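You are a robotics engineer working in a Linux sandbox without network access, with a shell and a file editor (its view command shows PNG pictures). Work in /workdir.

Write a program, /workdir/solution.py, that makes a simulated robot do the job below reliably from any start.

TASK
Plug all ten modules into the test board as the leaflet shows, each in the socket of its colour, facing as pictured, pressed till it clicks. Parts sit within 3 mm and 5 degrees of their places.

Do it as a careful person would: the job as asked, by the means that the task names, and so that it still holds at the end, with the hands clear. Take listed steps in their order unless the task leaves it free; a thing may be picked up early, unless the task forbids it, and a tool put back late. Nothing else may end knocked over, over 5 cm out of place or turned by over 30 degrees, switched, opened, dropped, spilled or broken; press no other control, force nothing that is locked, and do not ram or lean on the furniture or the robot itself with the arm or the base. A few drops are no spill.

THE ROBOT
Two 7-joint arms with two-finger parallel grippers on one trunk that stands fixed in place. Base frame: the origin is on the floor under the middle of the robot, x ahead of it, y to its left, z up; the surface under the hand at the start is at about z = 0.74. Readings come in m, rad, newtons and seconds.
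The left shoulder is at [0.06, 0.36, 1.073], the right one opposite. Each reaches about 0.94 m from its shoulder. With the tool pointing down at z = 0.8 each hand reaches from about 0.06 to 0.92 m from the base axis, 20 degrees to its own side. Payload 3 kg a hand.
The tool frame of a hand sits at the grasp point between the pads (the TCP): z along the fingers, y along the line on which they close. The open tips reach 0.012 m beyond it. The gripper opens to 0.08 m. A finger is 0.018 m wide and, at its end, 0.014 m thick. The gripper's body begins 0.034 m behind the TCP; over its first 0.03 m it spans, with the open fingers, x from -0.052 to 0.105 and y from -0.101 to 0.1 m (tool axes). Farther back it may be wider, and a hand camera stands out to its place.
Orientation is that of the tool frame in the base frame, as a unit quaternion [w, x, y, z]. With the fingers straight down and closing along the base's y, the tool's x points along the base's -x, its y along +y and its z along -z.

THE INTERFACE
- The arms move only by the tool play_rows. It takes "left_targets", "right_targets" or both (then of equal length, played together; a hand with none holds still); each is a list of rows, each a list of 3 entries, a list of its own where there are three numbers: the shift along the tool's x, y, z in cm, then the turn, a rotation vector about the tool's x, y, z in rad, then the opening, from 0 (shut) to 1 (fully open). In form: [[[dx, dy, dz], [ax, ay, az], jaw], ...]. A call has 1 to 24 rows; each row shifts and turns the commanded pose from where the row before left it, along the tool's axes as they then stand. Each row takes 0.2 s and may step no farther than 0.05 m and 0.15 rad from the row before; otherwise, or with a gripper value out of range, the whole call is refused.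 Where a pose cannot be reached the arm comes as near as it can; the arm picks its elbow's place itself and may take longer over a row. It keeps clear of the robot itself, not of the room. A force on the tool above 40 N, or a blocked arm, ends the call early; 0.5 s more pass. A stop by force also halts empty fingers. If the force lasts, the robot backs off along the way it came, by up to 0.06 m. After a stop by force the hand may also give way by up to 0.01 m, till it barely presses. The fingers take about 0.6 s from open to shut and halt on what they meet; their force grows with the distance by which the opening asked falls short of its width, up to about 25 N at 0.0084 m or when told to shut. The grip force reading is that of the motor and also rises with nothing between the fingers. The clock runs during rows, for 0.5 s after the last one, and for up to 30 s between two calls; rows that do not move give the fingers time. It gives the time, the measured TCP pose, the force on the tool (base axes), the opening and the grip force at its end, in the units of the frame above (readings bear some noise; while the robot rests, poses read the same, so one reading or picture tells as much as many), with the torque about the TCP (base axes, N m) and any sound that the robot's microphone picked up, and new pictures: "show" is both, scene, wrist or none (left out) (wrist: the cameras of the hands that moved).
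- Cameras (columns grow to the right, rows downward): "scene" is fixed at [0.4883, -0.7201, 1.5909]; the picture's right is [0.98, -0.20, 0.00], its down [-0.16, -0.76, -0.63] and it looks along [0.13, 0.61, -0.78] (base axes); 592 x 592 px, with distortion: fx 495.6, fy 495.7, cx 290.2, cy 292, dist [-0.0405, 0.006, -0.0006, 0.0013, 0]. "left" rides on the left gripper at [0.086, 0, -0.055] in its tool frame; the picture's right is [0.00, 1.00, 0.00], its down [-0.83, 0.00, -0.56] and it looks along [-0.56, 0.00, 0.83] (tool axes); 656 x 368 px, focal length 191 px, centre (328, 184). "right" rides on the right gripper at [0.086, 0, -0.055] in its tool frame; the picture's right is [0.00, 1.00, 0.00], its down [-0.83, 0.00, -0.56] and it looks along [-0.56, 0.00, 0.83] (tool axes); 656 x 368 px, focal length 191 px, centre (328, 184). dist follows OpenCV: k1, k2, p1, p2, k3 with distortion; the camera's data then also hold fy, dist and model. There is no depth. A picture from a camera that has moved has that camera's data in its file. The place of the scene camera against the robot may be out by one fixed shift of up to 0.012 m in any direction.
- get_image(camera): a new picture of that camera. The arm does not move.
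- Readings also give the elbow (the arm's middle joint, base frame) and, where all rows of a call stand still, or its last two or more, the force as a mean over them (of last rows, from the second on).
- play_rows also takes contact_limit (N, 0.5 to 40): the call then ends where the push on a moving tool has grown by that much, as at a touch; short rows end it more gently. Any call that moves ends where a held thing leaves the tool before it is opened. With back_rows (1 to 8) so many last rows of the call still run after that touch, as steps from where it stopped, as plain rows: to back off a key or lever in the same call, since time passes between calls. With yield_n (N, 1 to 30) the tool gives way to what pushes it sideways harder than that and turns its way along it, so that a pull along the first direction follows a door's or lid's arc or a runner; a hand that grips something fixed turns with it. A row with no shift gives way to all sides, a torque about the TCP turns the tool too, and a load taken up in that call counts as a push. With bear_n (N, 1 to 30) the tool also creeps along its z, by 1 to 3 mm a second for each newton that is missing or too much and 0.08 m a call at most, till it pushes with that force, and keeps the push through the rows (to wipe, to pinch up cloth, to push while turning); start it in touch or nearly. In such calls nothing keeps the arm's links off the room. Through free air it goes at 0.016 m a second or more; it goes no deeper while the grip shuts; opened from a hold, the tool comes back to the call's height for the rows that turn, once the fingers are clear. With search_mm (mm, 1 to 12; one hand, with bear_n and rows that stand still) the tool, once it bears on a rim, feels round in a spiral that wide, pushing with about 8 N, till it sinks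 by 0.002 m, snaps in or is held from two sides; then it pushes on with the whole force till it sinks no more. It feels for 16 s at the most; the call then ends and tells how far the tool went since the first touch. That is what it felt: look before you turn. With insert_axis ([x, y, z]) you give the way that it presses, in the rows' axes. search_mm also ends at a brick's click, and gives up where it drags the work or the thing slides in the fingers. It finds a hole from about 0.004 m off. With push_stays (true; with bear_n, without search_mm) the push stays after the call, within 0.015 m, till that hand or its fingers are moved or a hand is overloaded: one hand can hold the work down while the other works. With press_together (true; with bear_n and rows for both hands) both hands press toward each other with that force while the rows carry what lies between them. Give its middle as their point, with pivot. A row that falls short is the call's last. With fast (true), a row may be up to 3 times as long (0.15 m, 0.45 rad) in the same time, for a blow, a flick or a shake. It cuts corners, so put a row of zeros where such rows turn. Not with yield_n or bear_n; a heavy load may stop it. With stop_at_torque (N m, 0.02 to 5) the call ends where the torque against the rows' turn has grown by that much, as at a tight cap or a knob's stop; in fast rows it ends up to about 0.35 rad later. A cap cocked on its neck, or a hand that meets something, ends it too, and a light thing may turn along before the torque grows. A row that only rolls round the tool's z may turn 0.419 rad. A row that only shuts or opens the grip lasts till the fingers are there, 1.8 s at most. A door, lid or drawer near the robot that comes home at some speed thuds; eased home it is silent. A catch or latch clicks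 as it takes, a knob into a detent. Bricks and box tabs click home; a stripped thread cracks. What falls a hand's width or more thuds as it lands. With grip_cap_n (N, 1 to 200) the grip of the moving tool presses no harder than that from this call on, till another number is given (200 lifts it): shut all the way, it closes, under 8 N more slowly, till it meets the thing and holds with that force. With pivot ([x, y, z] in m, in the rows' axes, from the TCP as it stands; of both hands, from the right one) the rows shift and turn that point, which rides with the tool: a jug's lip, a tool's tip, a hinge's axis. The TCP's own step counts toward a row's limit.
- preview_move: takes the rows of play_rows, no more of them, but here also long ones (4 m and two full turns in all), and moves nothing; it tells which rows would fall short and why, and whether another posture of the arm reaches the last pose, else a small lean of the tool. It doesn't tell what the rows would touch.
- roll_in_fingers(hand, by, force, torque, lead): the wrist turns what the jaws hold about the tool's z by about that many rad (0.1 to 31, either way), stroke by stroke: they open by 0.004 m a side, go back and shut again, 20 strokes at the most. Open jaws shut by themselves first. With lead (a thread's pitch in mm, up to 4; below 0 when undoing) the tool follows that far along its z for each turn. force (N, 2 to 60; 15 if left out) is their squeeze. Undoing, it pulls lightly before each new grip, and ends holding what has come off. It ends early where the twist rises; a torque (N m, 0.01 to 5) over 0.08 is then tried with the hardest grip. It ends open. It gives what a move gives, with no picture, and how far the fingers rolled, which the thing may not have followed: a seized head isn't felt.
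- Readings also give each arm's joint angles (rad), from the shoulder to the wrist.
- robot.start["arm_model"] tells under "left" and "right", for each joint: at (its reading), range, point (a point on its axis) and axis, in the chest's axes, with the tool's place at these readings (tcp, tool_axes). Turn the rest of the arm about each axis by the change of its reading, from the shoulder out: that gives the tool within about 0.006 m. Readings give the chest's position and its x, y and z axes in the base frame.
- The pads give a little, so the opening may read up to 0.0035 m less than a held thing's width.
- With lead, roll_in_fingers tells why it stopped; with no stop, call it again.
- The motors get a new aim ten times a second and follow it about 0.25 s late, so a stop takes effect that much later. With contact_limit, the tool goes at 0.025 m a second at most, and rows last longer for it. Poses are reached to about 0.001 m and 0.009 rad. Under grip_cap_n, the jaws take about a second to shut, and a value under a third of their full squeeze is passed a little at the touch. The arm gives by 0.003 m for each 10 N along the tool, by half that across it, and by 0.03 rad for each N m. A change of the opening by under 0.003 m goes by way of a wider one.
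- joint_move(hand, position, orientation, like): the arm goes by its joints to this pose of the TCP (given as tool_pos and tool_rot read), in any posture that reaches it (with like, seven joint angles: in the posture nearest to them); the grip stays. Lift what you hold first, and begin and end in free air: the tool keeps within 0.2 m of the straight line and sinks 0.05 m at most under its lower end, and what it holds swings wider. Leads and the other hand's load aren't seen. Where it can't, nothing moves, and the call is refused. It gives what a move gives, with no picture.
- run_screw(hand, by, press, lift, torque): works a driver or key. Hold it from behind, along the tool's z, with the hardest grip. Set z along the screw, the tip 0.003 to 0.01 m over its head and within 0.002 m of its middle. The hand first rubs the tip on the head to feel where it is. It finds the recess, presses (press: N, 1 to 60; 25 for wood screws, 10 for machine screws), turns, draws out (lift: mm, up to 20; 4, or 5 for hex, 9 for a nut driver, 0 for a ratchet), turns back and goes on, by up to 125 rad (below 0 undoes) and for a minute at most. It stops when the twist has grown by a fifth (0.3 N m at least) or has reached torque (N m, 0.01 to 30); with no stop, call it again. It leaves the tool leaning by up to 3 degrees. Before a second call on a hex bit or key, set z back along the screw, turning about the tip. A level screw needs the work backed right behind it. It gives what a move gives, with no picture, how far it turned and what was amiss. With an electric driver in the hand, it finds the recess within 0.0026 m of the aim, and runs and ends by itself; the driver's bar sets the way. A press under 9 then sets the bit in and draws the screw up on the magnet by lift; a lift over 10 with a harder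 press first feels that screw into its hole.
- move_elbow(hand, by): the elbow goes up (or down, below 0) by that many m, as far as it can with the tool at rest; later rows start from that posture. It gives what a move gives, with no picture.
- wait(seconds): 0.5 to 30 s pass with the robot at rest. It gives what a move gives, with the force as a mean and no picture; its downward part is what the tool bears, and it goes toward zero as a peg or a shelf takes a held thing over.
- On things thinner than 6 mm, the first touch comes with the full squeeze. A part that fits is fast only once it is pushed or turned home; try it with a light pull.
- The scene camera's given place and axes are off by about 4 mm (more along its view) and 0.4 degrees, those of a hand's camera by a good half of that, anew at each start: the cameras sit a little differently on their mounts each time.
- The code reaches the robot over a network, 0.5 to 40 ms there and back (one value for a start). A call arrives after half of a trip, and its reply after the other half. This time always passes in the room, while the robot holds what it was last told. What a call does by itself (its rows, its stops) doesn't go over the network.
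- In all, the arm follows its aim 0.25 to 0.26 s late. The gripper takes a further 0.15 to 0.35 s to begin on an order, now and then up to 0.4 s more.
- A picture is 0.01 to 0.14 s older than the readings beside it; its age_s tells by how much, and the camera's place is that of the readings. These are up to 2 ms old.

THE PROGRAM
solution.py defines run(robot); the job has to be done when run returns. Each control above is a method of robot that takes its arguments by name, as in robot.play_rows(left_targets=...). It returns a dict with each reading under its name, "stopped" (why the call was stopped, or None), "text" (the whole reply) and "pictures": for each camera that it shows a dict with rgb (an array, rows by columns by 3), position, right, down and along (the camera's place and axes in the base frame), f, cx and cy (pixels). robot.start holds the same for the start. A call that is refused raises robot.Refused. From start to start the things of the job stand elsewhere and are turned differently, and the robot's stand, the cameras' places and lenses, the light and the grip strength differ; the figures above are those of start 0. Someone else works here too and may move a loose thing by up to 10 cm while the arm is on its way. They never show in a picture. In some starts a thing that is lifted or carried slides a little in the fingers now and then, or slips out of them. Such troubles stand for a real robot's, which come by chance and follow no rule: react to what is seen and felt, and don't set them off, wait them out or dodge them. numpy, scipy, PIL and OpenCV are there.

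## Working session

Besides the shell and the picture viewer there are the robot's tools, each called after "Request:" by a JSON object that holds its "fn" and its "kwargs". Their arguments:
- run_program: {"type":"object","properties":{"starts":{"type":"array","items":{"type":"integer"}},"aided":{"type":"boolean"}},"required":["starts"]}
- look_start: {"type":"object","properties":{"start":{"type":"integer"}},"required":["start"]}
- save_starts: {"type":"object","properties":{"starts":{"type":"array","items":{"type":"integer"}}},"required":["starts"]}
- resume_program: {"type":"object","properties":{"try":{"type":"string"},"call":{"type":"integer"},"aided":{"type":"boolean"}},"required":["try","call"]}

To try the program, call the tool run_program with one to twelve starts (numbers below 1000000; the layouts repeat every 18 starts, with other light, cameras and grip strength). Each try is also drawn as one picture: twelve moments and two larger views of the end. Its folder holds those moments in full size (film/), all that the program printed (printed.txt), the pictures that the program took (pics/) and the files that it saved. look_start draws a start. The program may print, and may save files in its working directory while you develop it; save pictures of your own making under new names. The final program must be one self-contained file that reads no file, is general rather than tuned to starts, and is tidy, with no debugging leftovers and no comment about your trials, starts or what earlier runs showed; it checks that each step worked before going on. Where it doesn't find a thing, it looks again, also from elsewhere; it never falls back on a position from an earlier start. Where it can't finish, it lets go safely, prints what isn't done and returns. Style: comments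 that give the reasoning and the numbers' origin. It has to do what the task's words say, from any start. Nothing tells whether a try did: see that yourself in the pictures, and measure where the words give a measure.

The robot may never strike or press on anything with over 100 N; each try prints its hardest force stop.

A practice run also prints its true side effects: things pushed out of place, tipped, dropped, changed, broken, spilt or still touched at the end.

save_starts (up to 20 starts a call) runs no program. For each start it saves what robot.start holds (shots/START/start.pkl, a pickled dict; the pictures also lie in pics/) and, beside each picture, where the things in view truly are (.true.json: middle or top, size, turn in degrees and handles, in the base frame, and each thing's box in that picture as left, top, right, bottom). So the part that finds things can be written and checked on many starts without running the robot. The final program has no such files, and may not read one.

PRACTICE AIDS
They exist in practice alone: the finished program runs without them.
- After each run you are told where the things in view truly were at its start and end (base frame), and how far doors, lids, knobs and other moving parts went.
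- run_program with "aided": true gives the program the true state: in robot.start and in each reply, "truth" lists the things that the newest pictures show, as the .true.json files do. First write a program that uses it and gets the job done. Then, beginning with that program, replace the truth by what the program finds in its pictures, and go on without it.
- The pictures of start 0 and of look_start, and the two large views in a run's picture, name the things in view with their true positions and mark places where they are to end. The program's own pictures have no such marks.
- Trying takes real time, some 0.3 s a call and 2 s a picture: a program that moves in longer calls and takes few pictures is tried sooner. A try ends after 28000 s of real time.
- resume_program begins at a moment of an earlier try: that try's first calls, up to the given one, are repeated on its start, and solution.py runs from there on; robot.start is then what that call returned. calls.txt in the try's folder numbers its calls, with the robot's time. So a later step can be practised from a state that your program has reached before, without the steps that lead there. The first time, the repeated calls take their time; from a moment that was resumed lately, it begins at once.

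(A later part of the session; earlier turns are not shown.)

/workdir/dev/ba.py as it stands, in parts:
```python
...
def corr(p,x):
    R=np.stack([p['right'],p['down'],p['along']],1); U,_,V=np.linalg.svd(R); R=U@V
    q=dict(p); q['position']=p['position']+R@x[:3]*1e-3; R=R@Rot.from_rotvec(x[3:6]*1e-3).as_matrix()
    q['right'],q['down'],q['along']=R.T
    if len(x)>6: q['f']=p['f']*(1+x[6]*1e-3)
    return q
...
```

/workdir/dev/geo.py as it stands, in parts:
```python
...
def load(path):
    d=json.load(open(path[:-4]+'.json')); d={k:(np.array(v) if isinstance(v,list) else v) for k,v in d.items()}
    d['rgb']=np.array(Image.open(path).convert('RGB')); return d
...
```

View /workdir/v.png

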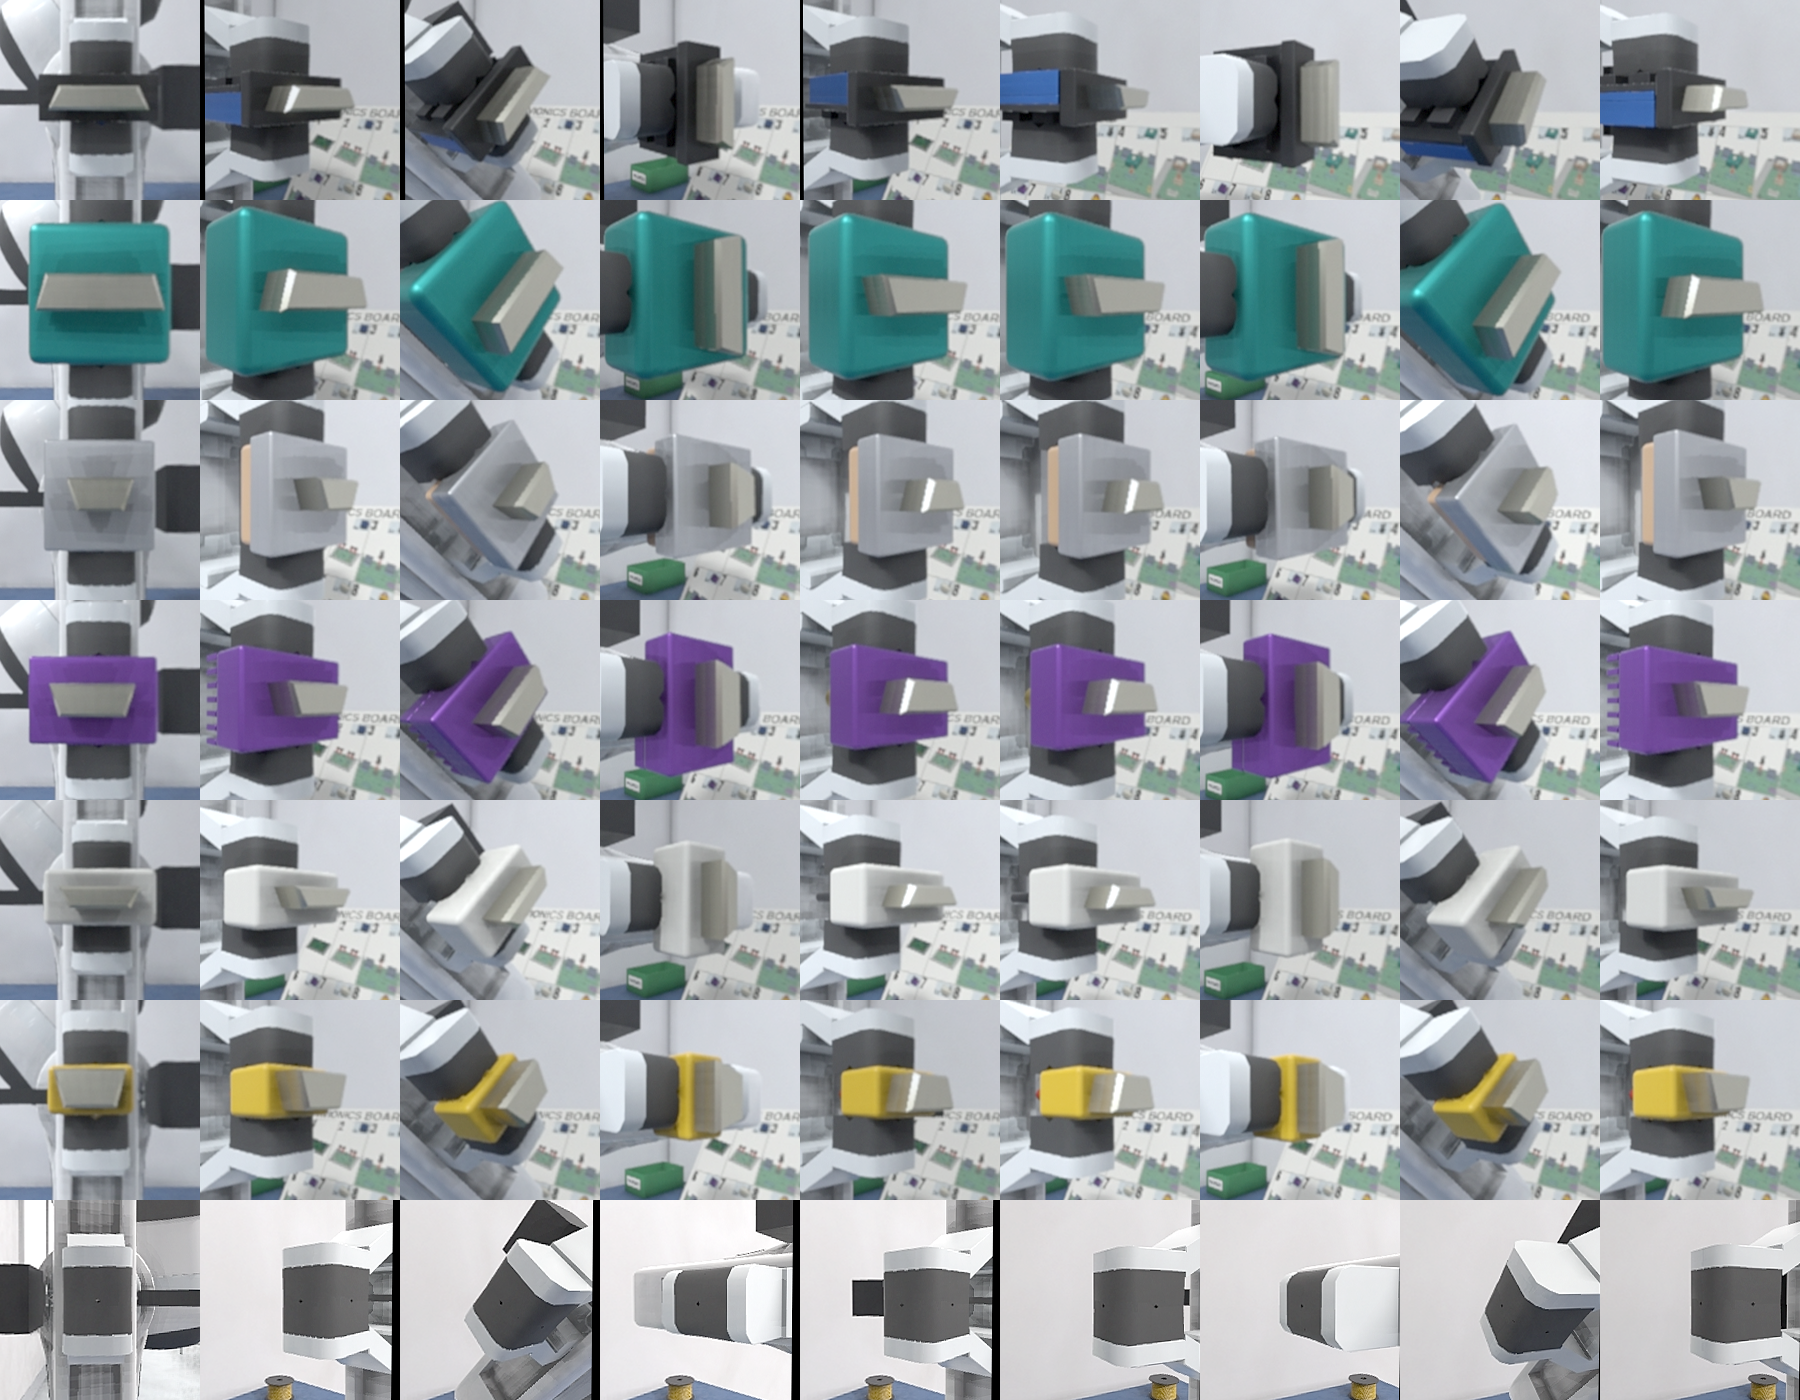

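View /workdir/v2.png

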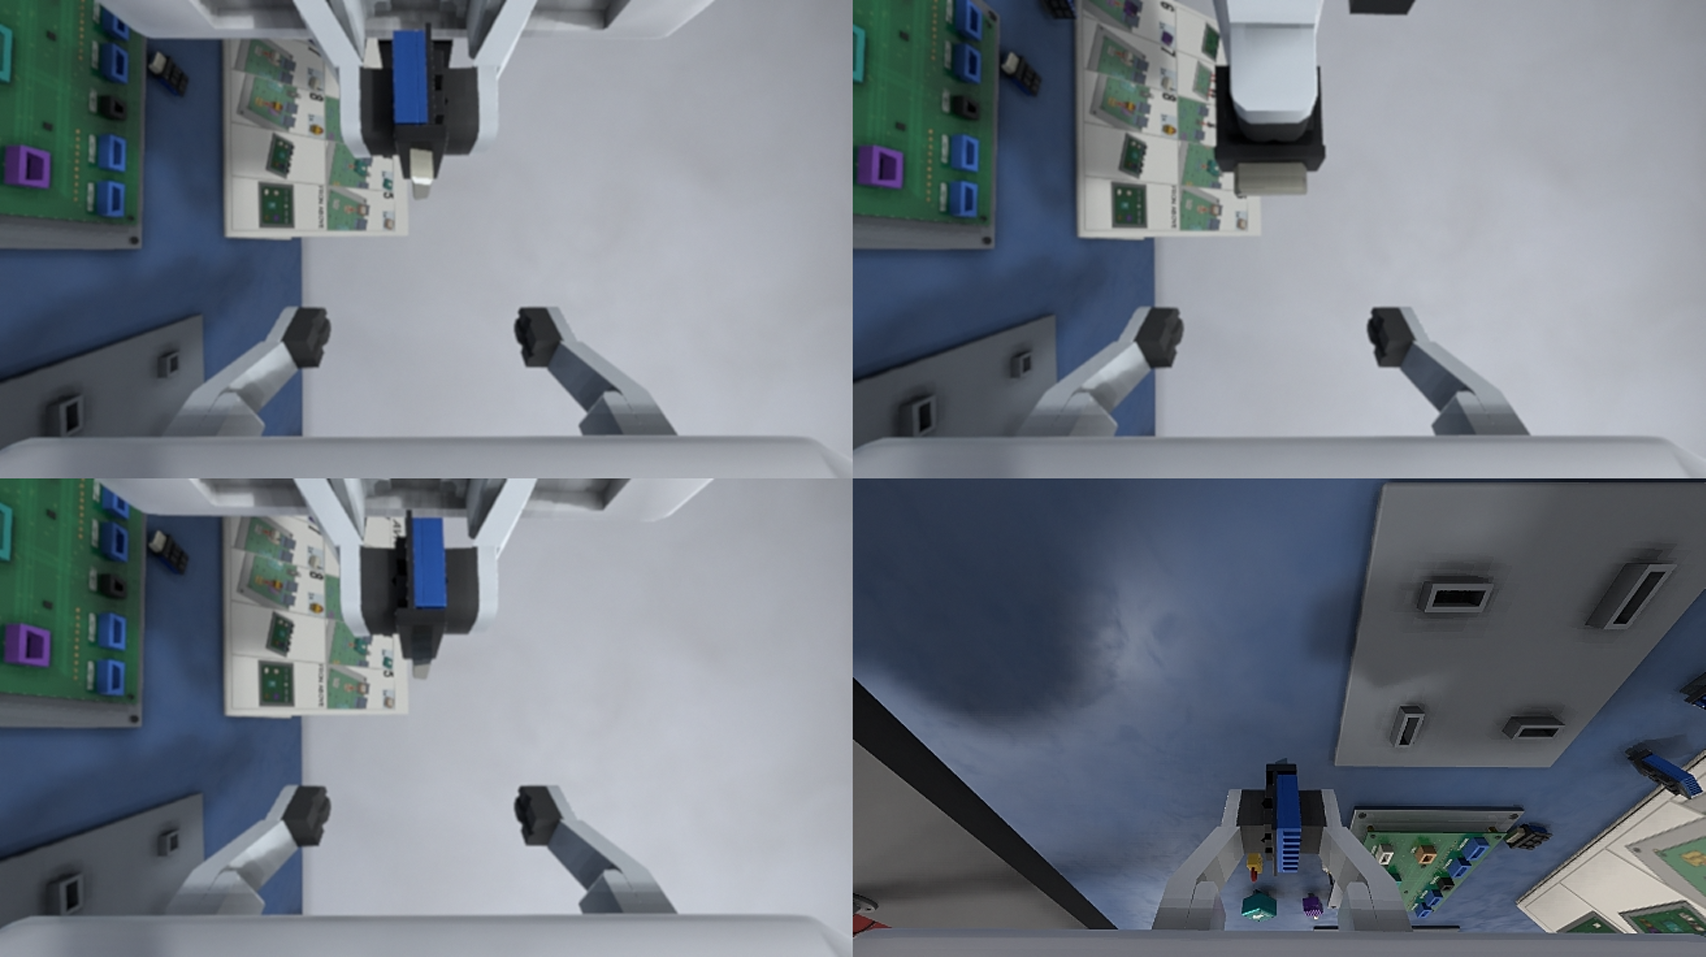

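```bash
mkdir -p /workdir/src; cd /workdir; grep -n -B3 'held thing left' runs/009_start29/printed.txt | cut -c1-150
cat > src/a_geometry.py <<'E'
import itertools

import cv2
import numpy as np
from scipy import ndimage
from scipy.spatial import ConvexHull
from scipy.spatial.transform import Rotation

MM = 1e-3
DEG = np.pi / 180
X, Y, Z = np.eye(3)
TABLE = 0.740  # height of the mat, as felt with the finger tips


# ------------------------------------------------------------------ geometry

def turn(vector):
    """Rotation matrix (or matrices) of a rotation vector."""
    return Rotation.from_rotvec(vector).as_matrix()


def turn_vector(matrix):
    return Rotation.from_matrix(matrix).as_rotvec()


def unit(v):
    return v / np.maximum(np.linalg.norm(v, axis=-1, keepdims=True), 1e-12)


def pose(position=(0, 0, 0), rotation=np.eye(3)):
    """A 4 x 4 pose; broadcasts over leading axes."""
    position, rotation = np.asarray(position, float), np.asarray(rotation)
    T = np.zeros(np.broadcast_shapes(position.shape[:-1], rotation.shape[:-2]) + (4, 4))
    T[..., :3, :3], T[..., :3, 3], T[..., 3, 3] = rotation, position, 1
    return T


def inverse(T):
    return np.linalg.inv(T)


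def carry(T, points):
    """The points (n x 3) moved by the pose or poses T."""
    return points @ np.swapaxes(T[..., :3, :3], -1, -2) + T[..., None, :3, 3]


def spread(n):
    """n directions spread evenly over the sphere (Fibonacci spiral)."""
    z = 1 - (2 * np.arange(n) + 1) / n
    a = np.arange(n) * np.pi * (3 - 5 ** 0.5)
    return np.stack([np.sqrt(1 - z * z) * np.cos(a), np.sqrt(1 - z * z) * np.sin(a), z], 1)


class Solid:
    """A convex piece of one paint, given by its corners in mm."""

    def __init__(self, paint, corners):
        self.paint = paint
        hull = ConvexHull(np.asarray(corners, float) * MM)
        self.corners = hull.points[hull.vertices]
        self.triangles, self.facing = hull.points[hull.simplices], hull.equations[:, :3]
        _, first = np.unique(np.round(self.facing, 4) + 0.0, axis=0, return_index=True)
        self.planes = hull.equations[first]
        self.edges = [(*np.delete(self.triangles[i], k, 0), self.facing[i], self.facing[j])
                      for i, around in enumerate(hull.neighbors) for k, j in enumerate(around)
                      if i < j and self.facing[i] @ self.facing[j] < 0.9999]


def box(paint, xs, ys, zs, bevel=0.0):
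    """A box; a single number for a side means that length, centred on zero."""
    spans = np.array([(-s / 2, s / 2) if np.isscalar(s) else s for s in (xs, ys, zs)], float)
    middle, half = spans.mean(1), np.ptp(spans, axis=1) / 2
    return Solid(paint, [middle + np.array(sign) * (half - bevel * (1 - axis))
                         for sign in itertools.product((-1, 1), repeat=3) for axis in np.eye(3)])


def prism(paint, outline, zs):
    return Solid(paint, [(x, y, z) for x, y in outline for z in zs])


def disc(paint, x, y, radius, zs, sides=12):
    a = (np.arange(sides) + 0.5) * 2 * np.pi / sides
    return prism(paint, zip(x + radius * np.cos(a), y + radius * np.sin(a)), zs)


def trapezoid(paint, front, back, depth, zs, x=0.0, y=0.0):
    return prism(paint, [(x + s * w / 2, y + d / 2) for s in (-1, 1)
                         for w, d in ((front, -depth), (back, depth))], zs)


class Shape:
    """Solids that move together, with points sampled along their edges."""

    def __init__(self, solids, step=1.0 * MM):
        self.solids = solids
        self.corners = np.vstack([s.corners for s in solids])
        self.planes = np.vstack([s.planes for s in solids]).astype(np.float32)
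        self.first = np.cumsum([0] + [len(s.planes) for s in solids[:-1]])
        rows = []
        for k, solid in enumerate(solids):
            for a, b, left, right in solid.edges:
                length = np.linalg.norm(b - a)
                n = int(length / step + 0.7)
                rows += [(*(a + (b - a) * (i + 0.5) / n), *(b - a) / length, *left, *right, k)
                         for i in range(n)]
        rows = np.array(rows)
        # An edge buried in, or running on flush into, a solid of the same paint shows nothing.
        paints = np.array([s.paint for s in solids])
        owner = rows[:, 12].astype(int)
        twins = (paints[owner, None] == paints) & (owner[:, None] != np.arange(len(solids)))
        rows = rows[~(twins & (self.gaps(rows[:, :3]) < 0.01 * MM)).any(1)]
        self.points, self.tangents, self.left, self.right = np.split(rows[:, :12], 4, axis=1)
        self.owner = rows[:, 12].astype(int)
        self.sharp = (self.left * self.right).sum(1) < 0.45

    def gaps(self, points):
        """About how far each point lies outside each solid (below zero: inside)."""
        heights = points.astype(np.float32) @ self.planes[:, :3].T + self.planes[:, 3]
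        return np.maximum.reduceat(heights, self.first, axis=-1)

    def entries(self, starts, rays, shrink=0.0):
        """Where, in ray lengths, each ray enters each solid; infinite where it misses."""
        heights = starts.astype(np.float32) @ self.planes[:, :3].T + (self.planes[:, 3] + shrink)
        slopes = rays.astype(np.float32) @ self.planes[:, :3].T
        slopes[slopes == 0] = 1e-12
        t = -heights / slopes
        enter = np.maximum.reduceat(np.where(slopes < 0, t, 0), self.first, axis=-1)
        leave = np.minimum.reduceat(np.where(slopes > 0, t, np.inf), self.first, axis=-1)
        return np.where(enter < leave, enter, np.inf)

    def hides(self, points, eye):
        """Whether the shape stands between each point and the eye."""
        return self.entries(points, eye - points, 0.02 * MM).min(-1) < 1

    def outline(self, eye):
        """Indices of the edge points that show from the eye: rims and sharp creases."""
        sight = eye - self.points
        left, right = (sight * self.left).sum(1) > 0, (sight * self.right).sum(1) > 0
        index = np.nonzero((left != right) | (left & self.sharp))[0]
        return index[~self.hides(self.points[index], eye)]

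E
cat > dev/models.py <<'E'
import sys; sys.path.insert(0,'/workdir/src')
from a_geometry import *
SOCK=[('blue',-80,42,28.7,12.5,22.5,18.3,6),('blue',-40,42,28.7,12.5,22.5,18.3,6),('blue',40,42,28.7,12.5,22.5,18.3,6),('blue',80,42,28.7,12.5,22.5,18.3,6),
('black',0,42,16,13.7,10,7,7),('teal',0,-22,34.6,14.7,27.7,24,8),('beige',-68,-4,21,14,14,10,7),('purple',68,-4,25.8,14.3,18.5,15,7.2),('white',-68,-46,25,11.7,17.6,14,5.2),('yellow',68,-46,22.5,15.6,15.3,11.7,8.5)]
def board(S=SOCK,rim=25,pcb=(200,136,16.5),plate=(240,164,6)):
    s=[box('plate',plate[0],plate[1],(0,plate[2])),box('pcb',pcb[0],pcb[1],(pcb[2]-1.6,pcb[2]))]
    for n,x,y,w,d,f,b,h in S:
        s+=[box(n,(x-w/2,x+w/2),(y-d/2,y+d/2),(pcb[2],rim)),trapezoid('hole',f,b,h,(rim,rim+0.05),x,y)]
    return Shape(s,1.5*MM)
E
cat > dev/fit.py <<'E'
from models import *
from PIL import Image
import pickle
class View:
    def __init__(s,p,hand,mount):
        U,_,V=np.linalg.svd(np.stack([p['right'],p['down'],p['along']],1))
        s.given=pose(p['position'],U@V); s.hand=hand; s.mount=mount; s.f=p['f']; s.c=np.array([p['cx'],p['cy']])-0.5
        s.rgb=p['rgb']; s.img=cv2.GaussianBlur(p['rgb'].astype(np.float32),(0,0),0.5); s.limit=238
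    @property
    def T(s): return s.given@s.mount[s.hand]
    def project(s,P):
        q=carry(inverse(s.T),P); return s.f*q[...,:2]/q[...,2:]+s.c
def measure(v,shape,T,reach,block=None):
    eye=(inverse(T)@v.T)[:3,3]
    i=shape.outline(eye); P=carry(T,shape.points[i])
    uv=v.project(P); d=unit(v.project(P+shape.tangents[i]@T[:3,:3].T*1e-4)-uv); n=d[:,::-1]*[1,-1]
    ok=(uv[:,0]>5)&(uv[:,0]<650)&(uv[:,1]>5)&(uv[:,1]<v.limit)&(carry(inverse(v.T),P)[:,2]>0.02)
    if block is not None: ok&=~block(v,P)
    i,P,uv,d,n=i[ok],P[ok],uv[ok],d[ok],n[ok]
    if not len(i): return i,P,uv,n,np.zeros(0),np.zeros(0)
    s=np.arange(-reach-1,reach+1.01,0.5)
    prof=0
    for a in (-1,0,1):
        q=(uv[:,None]+n[:,None]*s[:,None]+a*d[:,None]).astype(np.float32)
        prof=prof+cv2.remap(v.img,q[...,0],q[...,1],cv2.INTER_CUBIC,borderMode=cv2.BORDER_REPLICATE)/3
    g=np.linalg.norm(prof[:,2:]-prof[:,:-2],axis=2); s=s[1:-1]
    peak=(g[:,1:-1]>=g[:,2:])&(g[:,1:-1]>g[:,:-2])
    k=np.argmax(peak*g[:,1:-1]*np.exp(-0.5*(s[1:-1]/(0.6*reach))**2),1)+1; r=np.arange(len(k))
    a,b,c=g[r,k-1],g[r,k],g[r,k+1]
    off=s[k]+0.25*(a-c)/np.minimum(a-2*b+c,-1e-6)
    con=b/(prof.mean((1,2))+30)
    w=peak[r,k-1]*con**2/(con**2+0.15**2)
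    return i,P,uv,n,np.where(w>0,off,0),w
def fit(views,shape,T,dofs=range(6),mounts=False,planes=False,reaches=(4,3,2,1.5,1.5),block=None,quiet=False):
    hands=sorted({v.hand for v in views}) if mounts else []
    NP=len(shape.planes)
    for reach in reaches:
        Js,rs,ws=[],[],[]
        for v in views:
            i,P,uv,n,off,w=measure(v,shape,T,reach,block)
            C=v.T; q=carry(inverse(C),P)
            gq=np.c_[n*v.f/q[:,2:],-(n*q[:,:2]).sum(1)*v.f/q[:,2]**2]   # d(pixel along n)/d(cam point)
            gm=gq@C[:3,:3].T@T[:3,:3]
            J=np.zeros((len(i),6+6*len(hands)+(NP if planes else 0)))
            J[:,:6]=np.c_[gm,np.cross(shape.points[i],gm)]
            if mounts: k=6+6*hands.index(v.hand); J[:,k:k+6]=-np.c_[gq,np.cross(q,gq)]
            if planes:
                for row,e in enumerate(i):
                    o=shape.owner[e]; pl=shape.solids[o].planes[:,:3]
                    a=np.linalg.pinv(np.stack([shape.left[e],shape.right[e]])).T@gm[row]
                    J[row,6+6*len(hands)+shape.first[o]+np.argmax(pl@shape.left[e])]+=a[0]
                    J[row,6+6*len(hands)+shape.first[o]+np.argmax(pl@shape.right[e])]+=a[1]
            Js.append(J); rs.append(off); ws.append(w)
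        J,r,w=np.vstack(Js),np.concatenate(rs),np.concatenate(ws)
        sig=np.full(J.shape[1],1e-9); sig[list(dofs)]=np.r_[[0.01]*3,[0.2]*3][list(dofs)]
        for k in range(len(hands)): sig[6+6*k:12+6*k]=[0.003]*3+[0.01]*3
        if planes: sig[6+6*len(hands):]=0.0004
        x=np.zeros(J.shape[1])
        for it in range(6):
            W=w/(1+((r-J@x)/(reach/4))**2); A=J*sig
            H=A.T@(A*W[:,None])+np.eye(len(x)); x=np.linalg.solve(H,A.T@(W*r))*sig
        T=T@pose(x[:3],turn(x[3:6]))
        for k,h in enumerate(hands): views[0].mount[h]=views[0].mount[h]@pose(x[6+6*k:9+6*k],turn(x[9+6*k:12+6*k]))
    e=r-J@x
    if not quiet: print('n',len(r),'w',w.mean().round(2),'med',np.median(abs(e[w>0.5])).round(3),'pos',(T[:3,3]*1e3).round(2),'rot',np.degrees(turn_vector(T[:3,:3])).round(2))
    if planes:
        dp=x[6+6*len(hands):]; sd=(np.sqrt(np.diag(np.linalg.inv(H)))*sig)[6+6*len(hands):]
        for o,s in enumerate(shape.solids):
            t=''
            for k,pl in enumerate(s.planes):
                j=shape.first[o]+k
                if sd[j]<0.0002 and (abs(pl[:3]).max()>0.9) and (len(s.planes)<=8 or abs(pl[:3]).max()>0.999):
                    a=abs(pl[:3]).argmax()
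                    if abs(pl[a])>0.999: t+=f" {'-+'[int(pl[a]>0)]}{'xyz'[a]}={(-pl[3]+dp[j])*1e3*np.sign(pl[a]):.2f}"
                    else: t+=f" {'-+'[int(pl[a]>0)]}{'xyz'[a]}~d{dp[j]*1e3:.2f}"
            if len(s.planes)>8 and len(s.planes)<20:
                side=abs(s.planes[:,2])<0.1
                if side.sum()>5: t+=f" dr={np.mean(dp[shape.first[o]:shape.first[o]+len(s.planes)][side])*1e3:.2f}"
            if t: print(' ',o,s.paint,t)
    return T
def overlay(v,shape,T,half=None,n=300,gain=1.2):
    uv=v.project(carry(T,shape.corners)); c=(uv.min(0)+uv.max(0))/2; h=half or np.ptp(uv,axis=0).max()/2*1.25
    k=n/(2*h); M=np.array([[k,0,n/2-k*c[0]],[0,k,n/2-k*c[1]]])
    im=(np.clip((cv2.warpAffine(v.rgb,M,(n,n),flags=cv2.INTER_CUBIC)/255.)**0.7*gain,0,1)*255).astype(np.uint8)
    i=shape.outline((inverse(T)@v.T)[:3,3])
    for u in v.project(carry(T,shape.points[i]))@M[:,:2].T+M[:,2]:
        x,y=int(round(u[0])),int(round(u[1]))
        if 0<=x<n and 0<=y<n: im[y:y+1,x:x+2]=(255,40,40)
    return im
def grid(ims,cols):
    ims=list(ims)
    while len(ims)%cols: ims.append(np.zeros_like(ims[0]))
    return np.vstack([np.hstack(ims[i:i+cols]) for i in range(0,len(ims),cols)])
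def mprint(m):
    for h,M in m.items(): print(h,(M[:3,3]*1e3).round(2),np.degrees(turn_vector(M[:3,:3])).round(2))
E
cat > dev/fitboard.py <<'E'
from fit import *
L=pickle.load(open('../runs/009_start29/log.pkl','rb'))
m={'left':np.eye(4),'right':np.eye(4)}
vs=[View(p,h,m) for r in L if r['tag']=='board' for h,p in r['pictures'].items()]
B=board(); T=pose((0.660,0.110,0.74),turn(Z*(-89.25*DEG)))
T=fit(vs,B,T,dofs=(0,1,5),mounts=True,reaches=(8,6,5,4,3,3,2,2,1.5)); mprint(m)
T=fit(vs,B,T,dofs=(0,1,5),mounts=True,reaches=(3,),planes=True); mprint(m)
Image.fromarray(grid([overlay(vs[i],B,T,n=900) for i in (0,7)],2)).save('../v.png')
E
cd dev; time python3 fitboard.py
```

```text
314-right move [ 0.741 -0.22   0.77 ] err mm [-1.4 -1.  -0.1] deg [ 0.24  0.08 -0.43] t 597.5 F [0.0, 0.5, -0.5] w 0.0129
315-right move [ 0.741 -0.22   0.84 ] err mm [-1.2 -0.2 -0.2] deg [ 0.24  0.08 -0.43] t 599.2 F [-0.7, -0.2, 0.4] w 0.0129
316-right move [ 0.741 -0.22   0.95 ] err mm [-0.6 -0.9  0.9] deg [ 0.    0.   -0.46] t 601.9 F [0.9, 0.6, 0.6] w 0.0001
317:STOP stopped in row 2 (right hand): the held thing left the tool; the commanded pose is now the measured one
n 58469 w 0.74 med 0.494 pos [660.44 110.08 740.  ] rot [ -0.     0.   -90.02]
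left [-0.4  -0.16  0.12] [-0.13 -0.33 -0.16]
right [ 0.38  0.77 -1.96] [-0.07  0.39  0.1 ]
n 58472 w 0.8 med 0.359 pos [660.58 110.19 740.  ] rot [ -0.    -0.   -90.05]
  0 plate  -x=-121.47 -y=-82.07 -z=0.67 +z=5.65 +y=81.31 +x=121.48
  1 pcb  -x=-99.87 -y=-68.34 -z=15.36 +z=15.61 +y=67.92 +x=99.91
  2 blue  -x=-93.65 -y=35.78 -z=14.92 +z=24.80 +y=48.22 +x=-65.86
  3 hole  -x~d0.05 -y=39.75 -z=24.72 +z=24.64 +y=45.29 +x~d0.29
  4 blue  -x=-53.66 -y=35.81 -z=14.71 +z=25.06 +y=47.99 +x=-25.91
  5 hole  -x~d-0.01 -y=39.67 -z=24.78 +z=24.67 +y=45.23 +x~d0.14
  6 blue  -x=26.12 -y=35.68 -z=14.88 +z=25.05 +y=47.97 +x=53.83
  7 hole  -x~d0.05 -y=39.58 -z=24.85 +z=24.79 +y=44.99 +x~d-0.37
  8 blue  -x=66.03 -y=35.81 -z=15.17 +z=24.97 +y=47.93 +x=93.60
  9 hole  -x~d0.14 -y=39.56 -z=24.71 +z=24.68 +y=44.90 +x~d-0.32
  10 black  -x=-7.66 -y=35.03 -z=15.20 +z=24.77 +y=48.63 +x=7.77
  11 hole  -x~d-0.22 -y=39.22 -z=24.81 +z=24.83 +y=45.42 +x~d-0.23
  12 teal  -x=-16.75 -y=-29.50 -z=16.30 +z=24.66 +y=-15.36 +x=16.96
  13 hole  -x~d-0.12 -y=-26.53 -z=24.61 +z=24.64 +y=-18.24 +x~d-0.04
  14 beige  -x=-77.71 -y=-10.14 -z=16.03 +z=24.73 +y=3.17 +x=-57.81
  15 hole  -x~d0.18 -y=-7.05 -z=24.61 +z=24.54 +y=0.23 +x~d0.45
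  16 purple  -x=55.58 -y=-10.72 -z=15.82 +z=25.03 +y=3.11 +x=80.04
  17 hole  -x~d0.33 -y=-7.23 -z=24.66 +z=24.74 +y=-0.07 +x~d-0.18
  18 white  -x=-79.84 -y=-51.79 -z=15.95 +z=24.56 +y=-40.79 +x=-55.87
  19 hole  -x~d-0.06 -y=-48.89 -z=24.52 +z=24.52 +y=-43.73 +x~d0.17
  20 yellow  -x=57.28 -y=-53.72 -z=16.08 +z=24.70 +y=-39.07 +x=78.54
  21 hole  -x~d0.05 -y=-50.76 -z=24.65 +z=24.78 +y=-42.15 +x~d-0.62
left [-0.53 -0.41  0.71] [-0.13 -0.28 -0.12]
right [ 1.04  0.75 -2.13] [-0.06  0.19  0.04]
real	0m7.430s
user	0m12.148s
sys	0m0.582s
```

```bash
cd /workdir; ls -la . dev src runs shots | head -120
```

```text
.:
total 10156
drwxr-xr-x  8 agent agent    4096 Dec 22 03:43 .
drwxr-xr-x 22 root  root     4096 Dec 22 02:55 ..
drwxr-xr-x  2 agent agent    4096 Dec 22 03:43 dev
-rw-r--r--  1 agent agent 3793755 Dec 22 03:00 m0.png
-rw-r--r--  1 agent agent 3662222 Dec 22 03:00 m1.png
drwxr-xr-x  2 agent agent    4096 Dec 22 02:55 pics
drwxr-xr-x  9 agent agent    4096 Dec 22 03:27 runs
drwxr-xr-x 28 agent agent    4096 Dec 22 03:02 shots
-rw-r--r--  1 agent agent    5970 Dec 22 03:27 solution.py
drwxr-xr-x  2 agent agent    4096 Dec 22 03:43 src
drwxr-xr-x  3 agent agent    4096 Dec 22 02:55 start0
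-rw-r--r--  1 agent agent     796 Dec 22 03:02 tab.py
-rw-r--r--  1 agent agent 1362131 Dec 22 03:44 v.png
-rw-r--r--  1 agent agent 1523161 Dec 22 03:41 v2.png

dev:
total 64
drwxr-xr-x 2 agent agent 4096 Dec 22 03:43 .
drwxr-xr-x 8 agent agent 4096 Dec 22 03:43 ..
-rw-r--r-- 1 agent agent 2780 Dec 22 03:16 ba.py
-rw-r--r-- 1 agent agent  200 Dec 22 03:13 brd.py
-rw-r--r-- 1 agent agent 5402 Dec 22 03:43 fit.py
-rw-r--r-- 1 agent agent  493 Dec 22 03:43 fitboard.py
-rw-r--r-- 1 agent agent 1402 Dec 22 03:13 geo.py
-rw-r--r-- 1 agent agent  256 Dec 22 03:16 he11.npy
-rw-r--r-- 1 agent agent  875 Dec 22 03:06 leaf.py
-rw-r--r-- 1 agent agent 2072 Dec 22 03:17 lib0.py
-rw-r--r-- 1 agent agent  765 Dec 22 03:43 models.py
-rw-r--r-- 1 agent agent  772 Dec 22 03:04 mont.py
-rw-r--r-- 1 agent agent  525 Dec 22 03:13 orb.py
-rw-r--r-- 1 agent agent  810 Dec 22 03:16 orth.py
-rw-r--r-- 1 agent agent  727 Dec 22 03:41 show.py

runs:
total 36
drwxr-xr-x 9 agent agent 4096 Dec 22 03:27 .
drwxr-xr-x 8 agent agent 4096 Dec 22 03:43 ..
drwxr-xr-x 3 agent agent 4096 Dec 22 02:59 002_start1
drwxr-xr-x 4 agent agent 4096 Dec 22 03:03 004_start9
drwxr-xr-x 4 agent agent 4096 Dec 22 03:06 005_start11
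drwxr-xr-x 4 agent agent 4096 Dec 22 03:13 006_start11
drwxr-xr-x 4 agent agent 4096 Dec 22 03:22 007_start11
drwxr-xr-x 4 agent agent 4096 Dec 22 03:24 008_start29
drwxr-xr-x 4 agent agent 4096 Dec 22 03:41 009_start29

shots:
total 112
drwxr-xr-x 28 agent agent 4096 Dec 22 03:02 .
drwxr-xr-x  8 agent agent 4096 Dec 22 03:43 ..
drwxr-xr-x  3 agent agent 4096 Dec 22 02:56 0
drwxr-xr-x  3 agent agent 4096 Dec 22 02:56 1
drwxr-xr-x  3 agent agent 4096 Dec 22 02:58 10
drwxr-xr-x  3 agent agent 4096 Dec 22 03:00 1000
drwxr-xr-x  3 agent agent 4096 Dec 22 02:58 11
drwxr-xr-x  3 agent agent 4096 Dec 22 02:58 12
drwxr-xr-x  3 agent agent 4096 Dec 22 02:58 13
drwxr-xr-x  3 agent agent 4096 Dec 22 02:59 14
drwxr-xr-x  3 agent agent 4096 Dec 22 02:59 15
drwxr-xr-x  3 agent agent 4096 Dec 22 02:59 16
drwxr-xr-x  3 agent agent 4096 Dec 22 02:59 17
drwxr-xr-x  3 agent agent 4096 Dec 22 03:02 18
drwxr-xr-x  3 agent agent 4096 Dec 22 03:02 19
drwxr-xr-x  3 agent agent 4096 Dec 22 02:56 2
drwxr-xr-x  3 agent agent 4096 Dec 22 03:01 20
drwxr-xr-x  3 agent agent 4096 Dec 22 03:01 21
drwxr-xr-x  3 agent agent 4096 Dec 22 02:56 3
drwxr-xr-x  3 agent agent 4096 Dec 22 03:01 36
drwxr-xr-x  3 agent agent 4096 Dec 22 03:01 37
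drwxr-xr-x  3 agent agent 4096 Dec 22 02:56 4
drwxr-xr-x  3 agent agent 4096 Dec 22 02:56 5
drwxr-xr-x  3 agent agent 4096 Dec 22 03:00 5003
drwxr-xr-x  3 agent agent 4096 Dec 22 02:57 6
drwxr-xr-x  3 agent agent 4096 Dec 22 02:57 7
drwxr-xr-x  3 agent agent 4096 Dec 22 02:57 8
drwxr-xr-x  3 agent agent 4096 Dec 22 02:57 9

src:
total 16
drwxr-xr-x 2 agent agent 4096 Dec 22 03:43 .
drwxr-xr-x 8 agent agent 4096 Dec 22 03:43 ..
-rw-r--r-- 1 agent agent 5891 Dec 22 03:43 a_geometry.py
```

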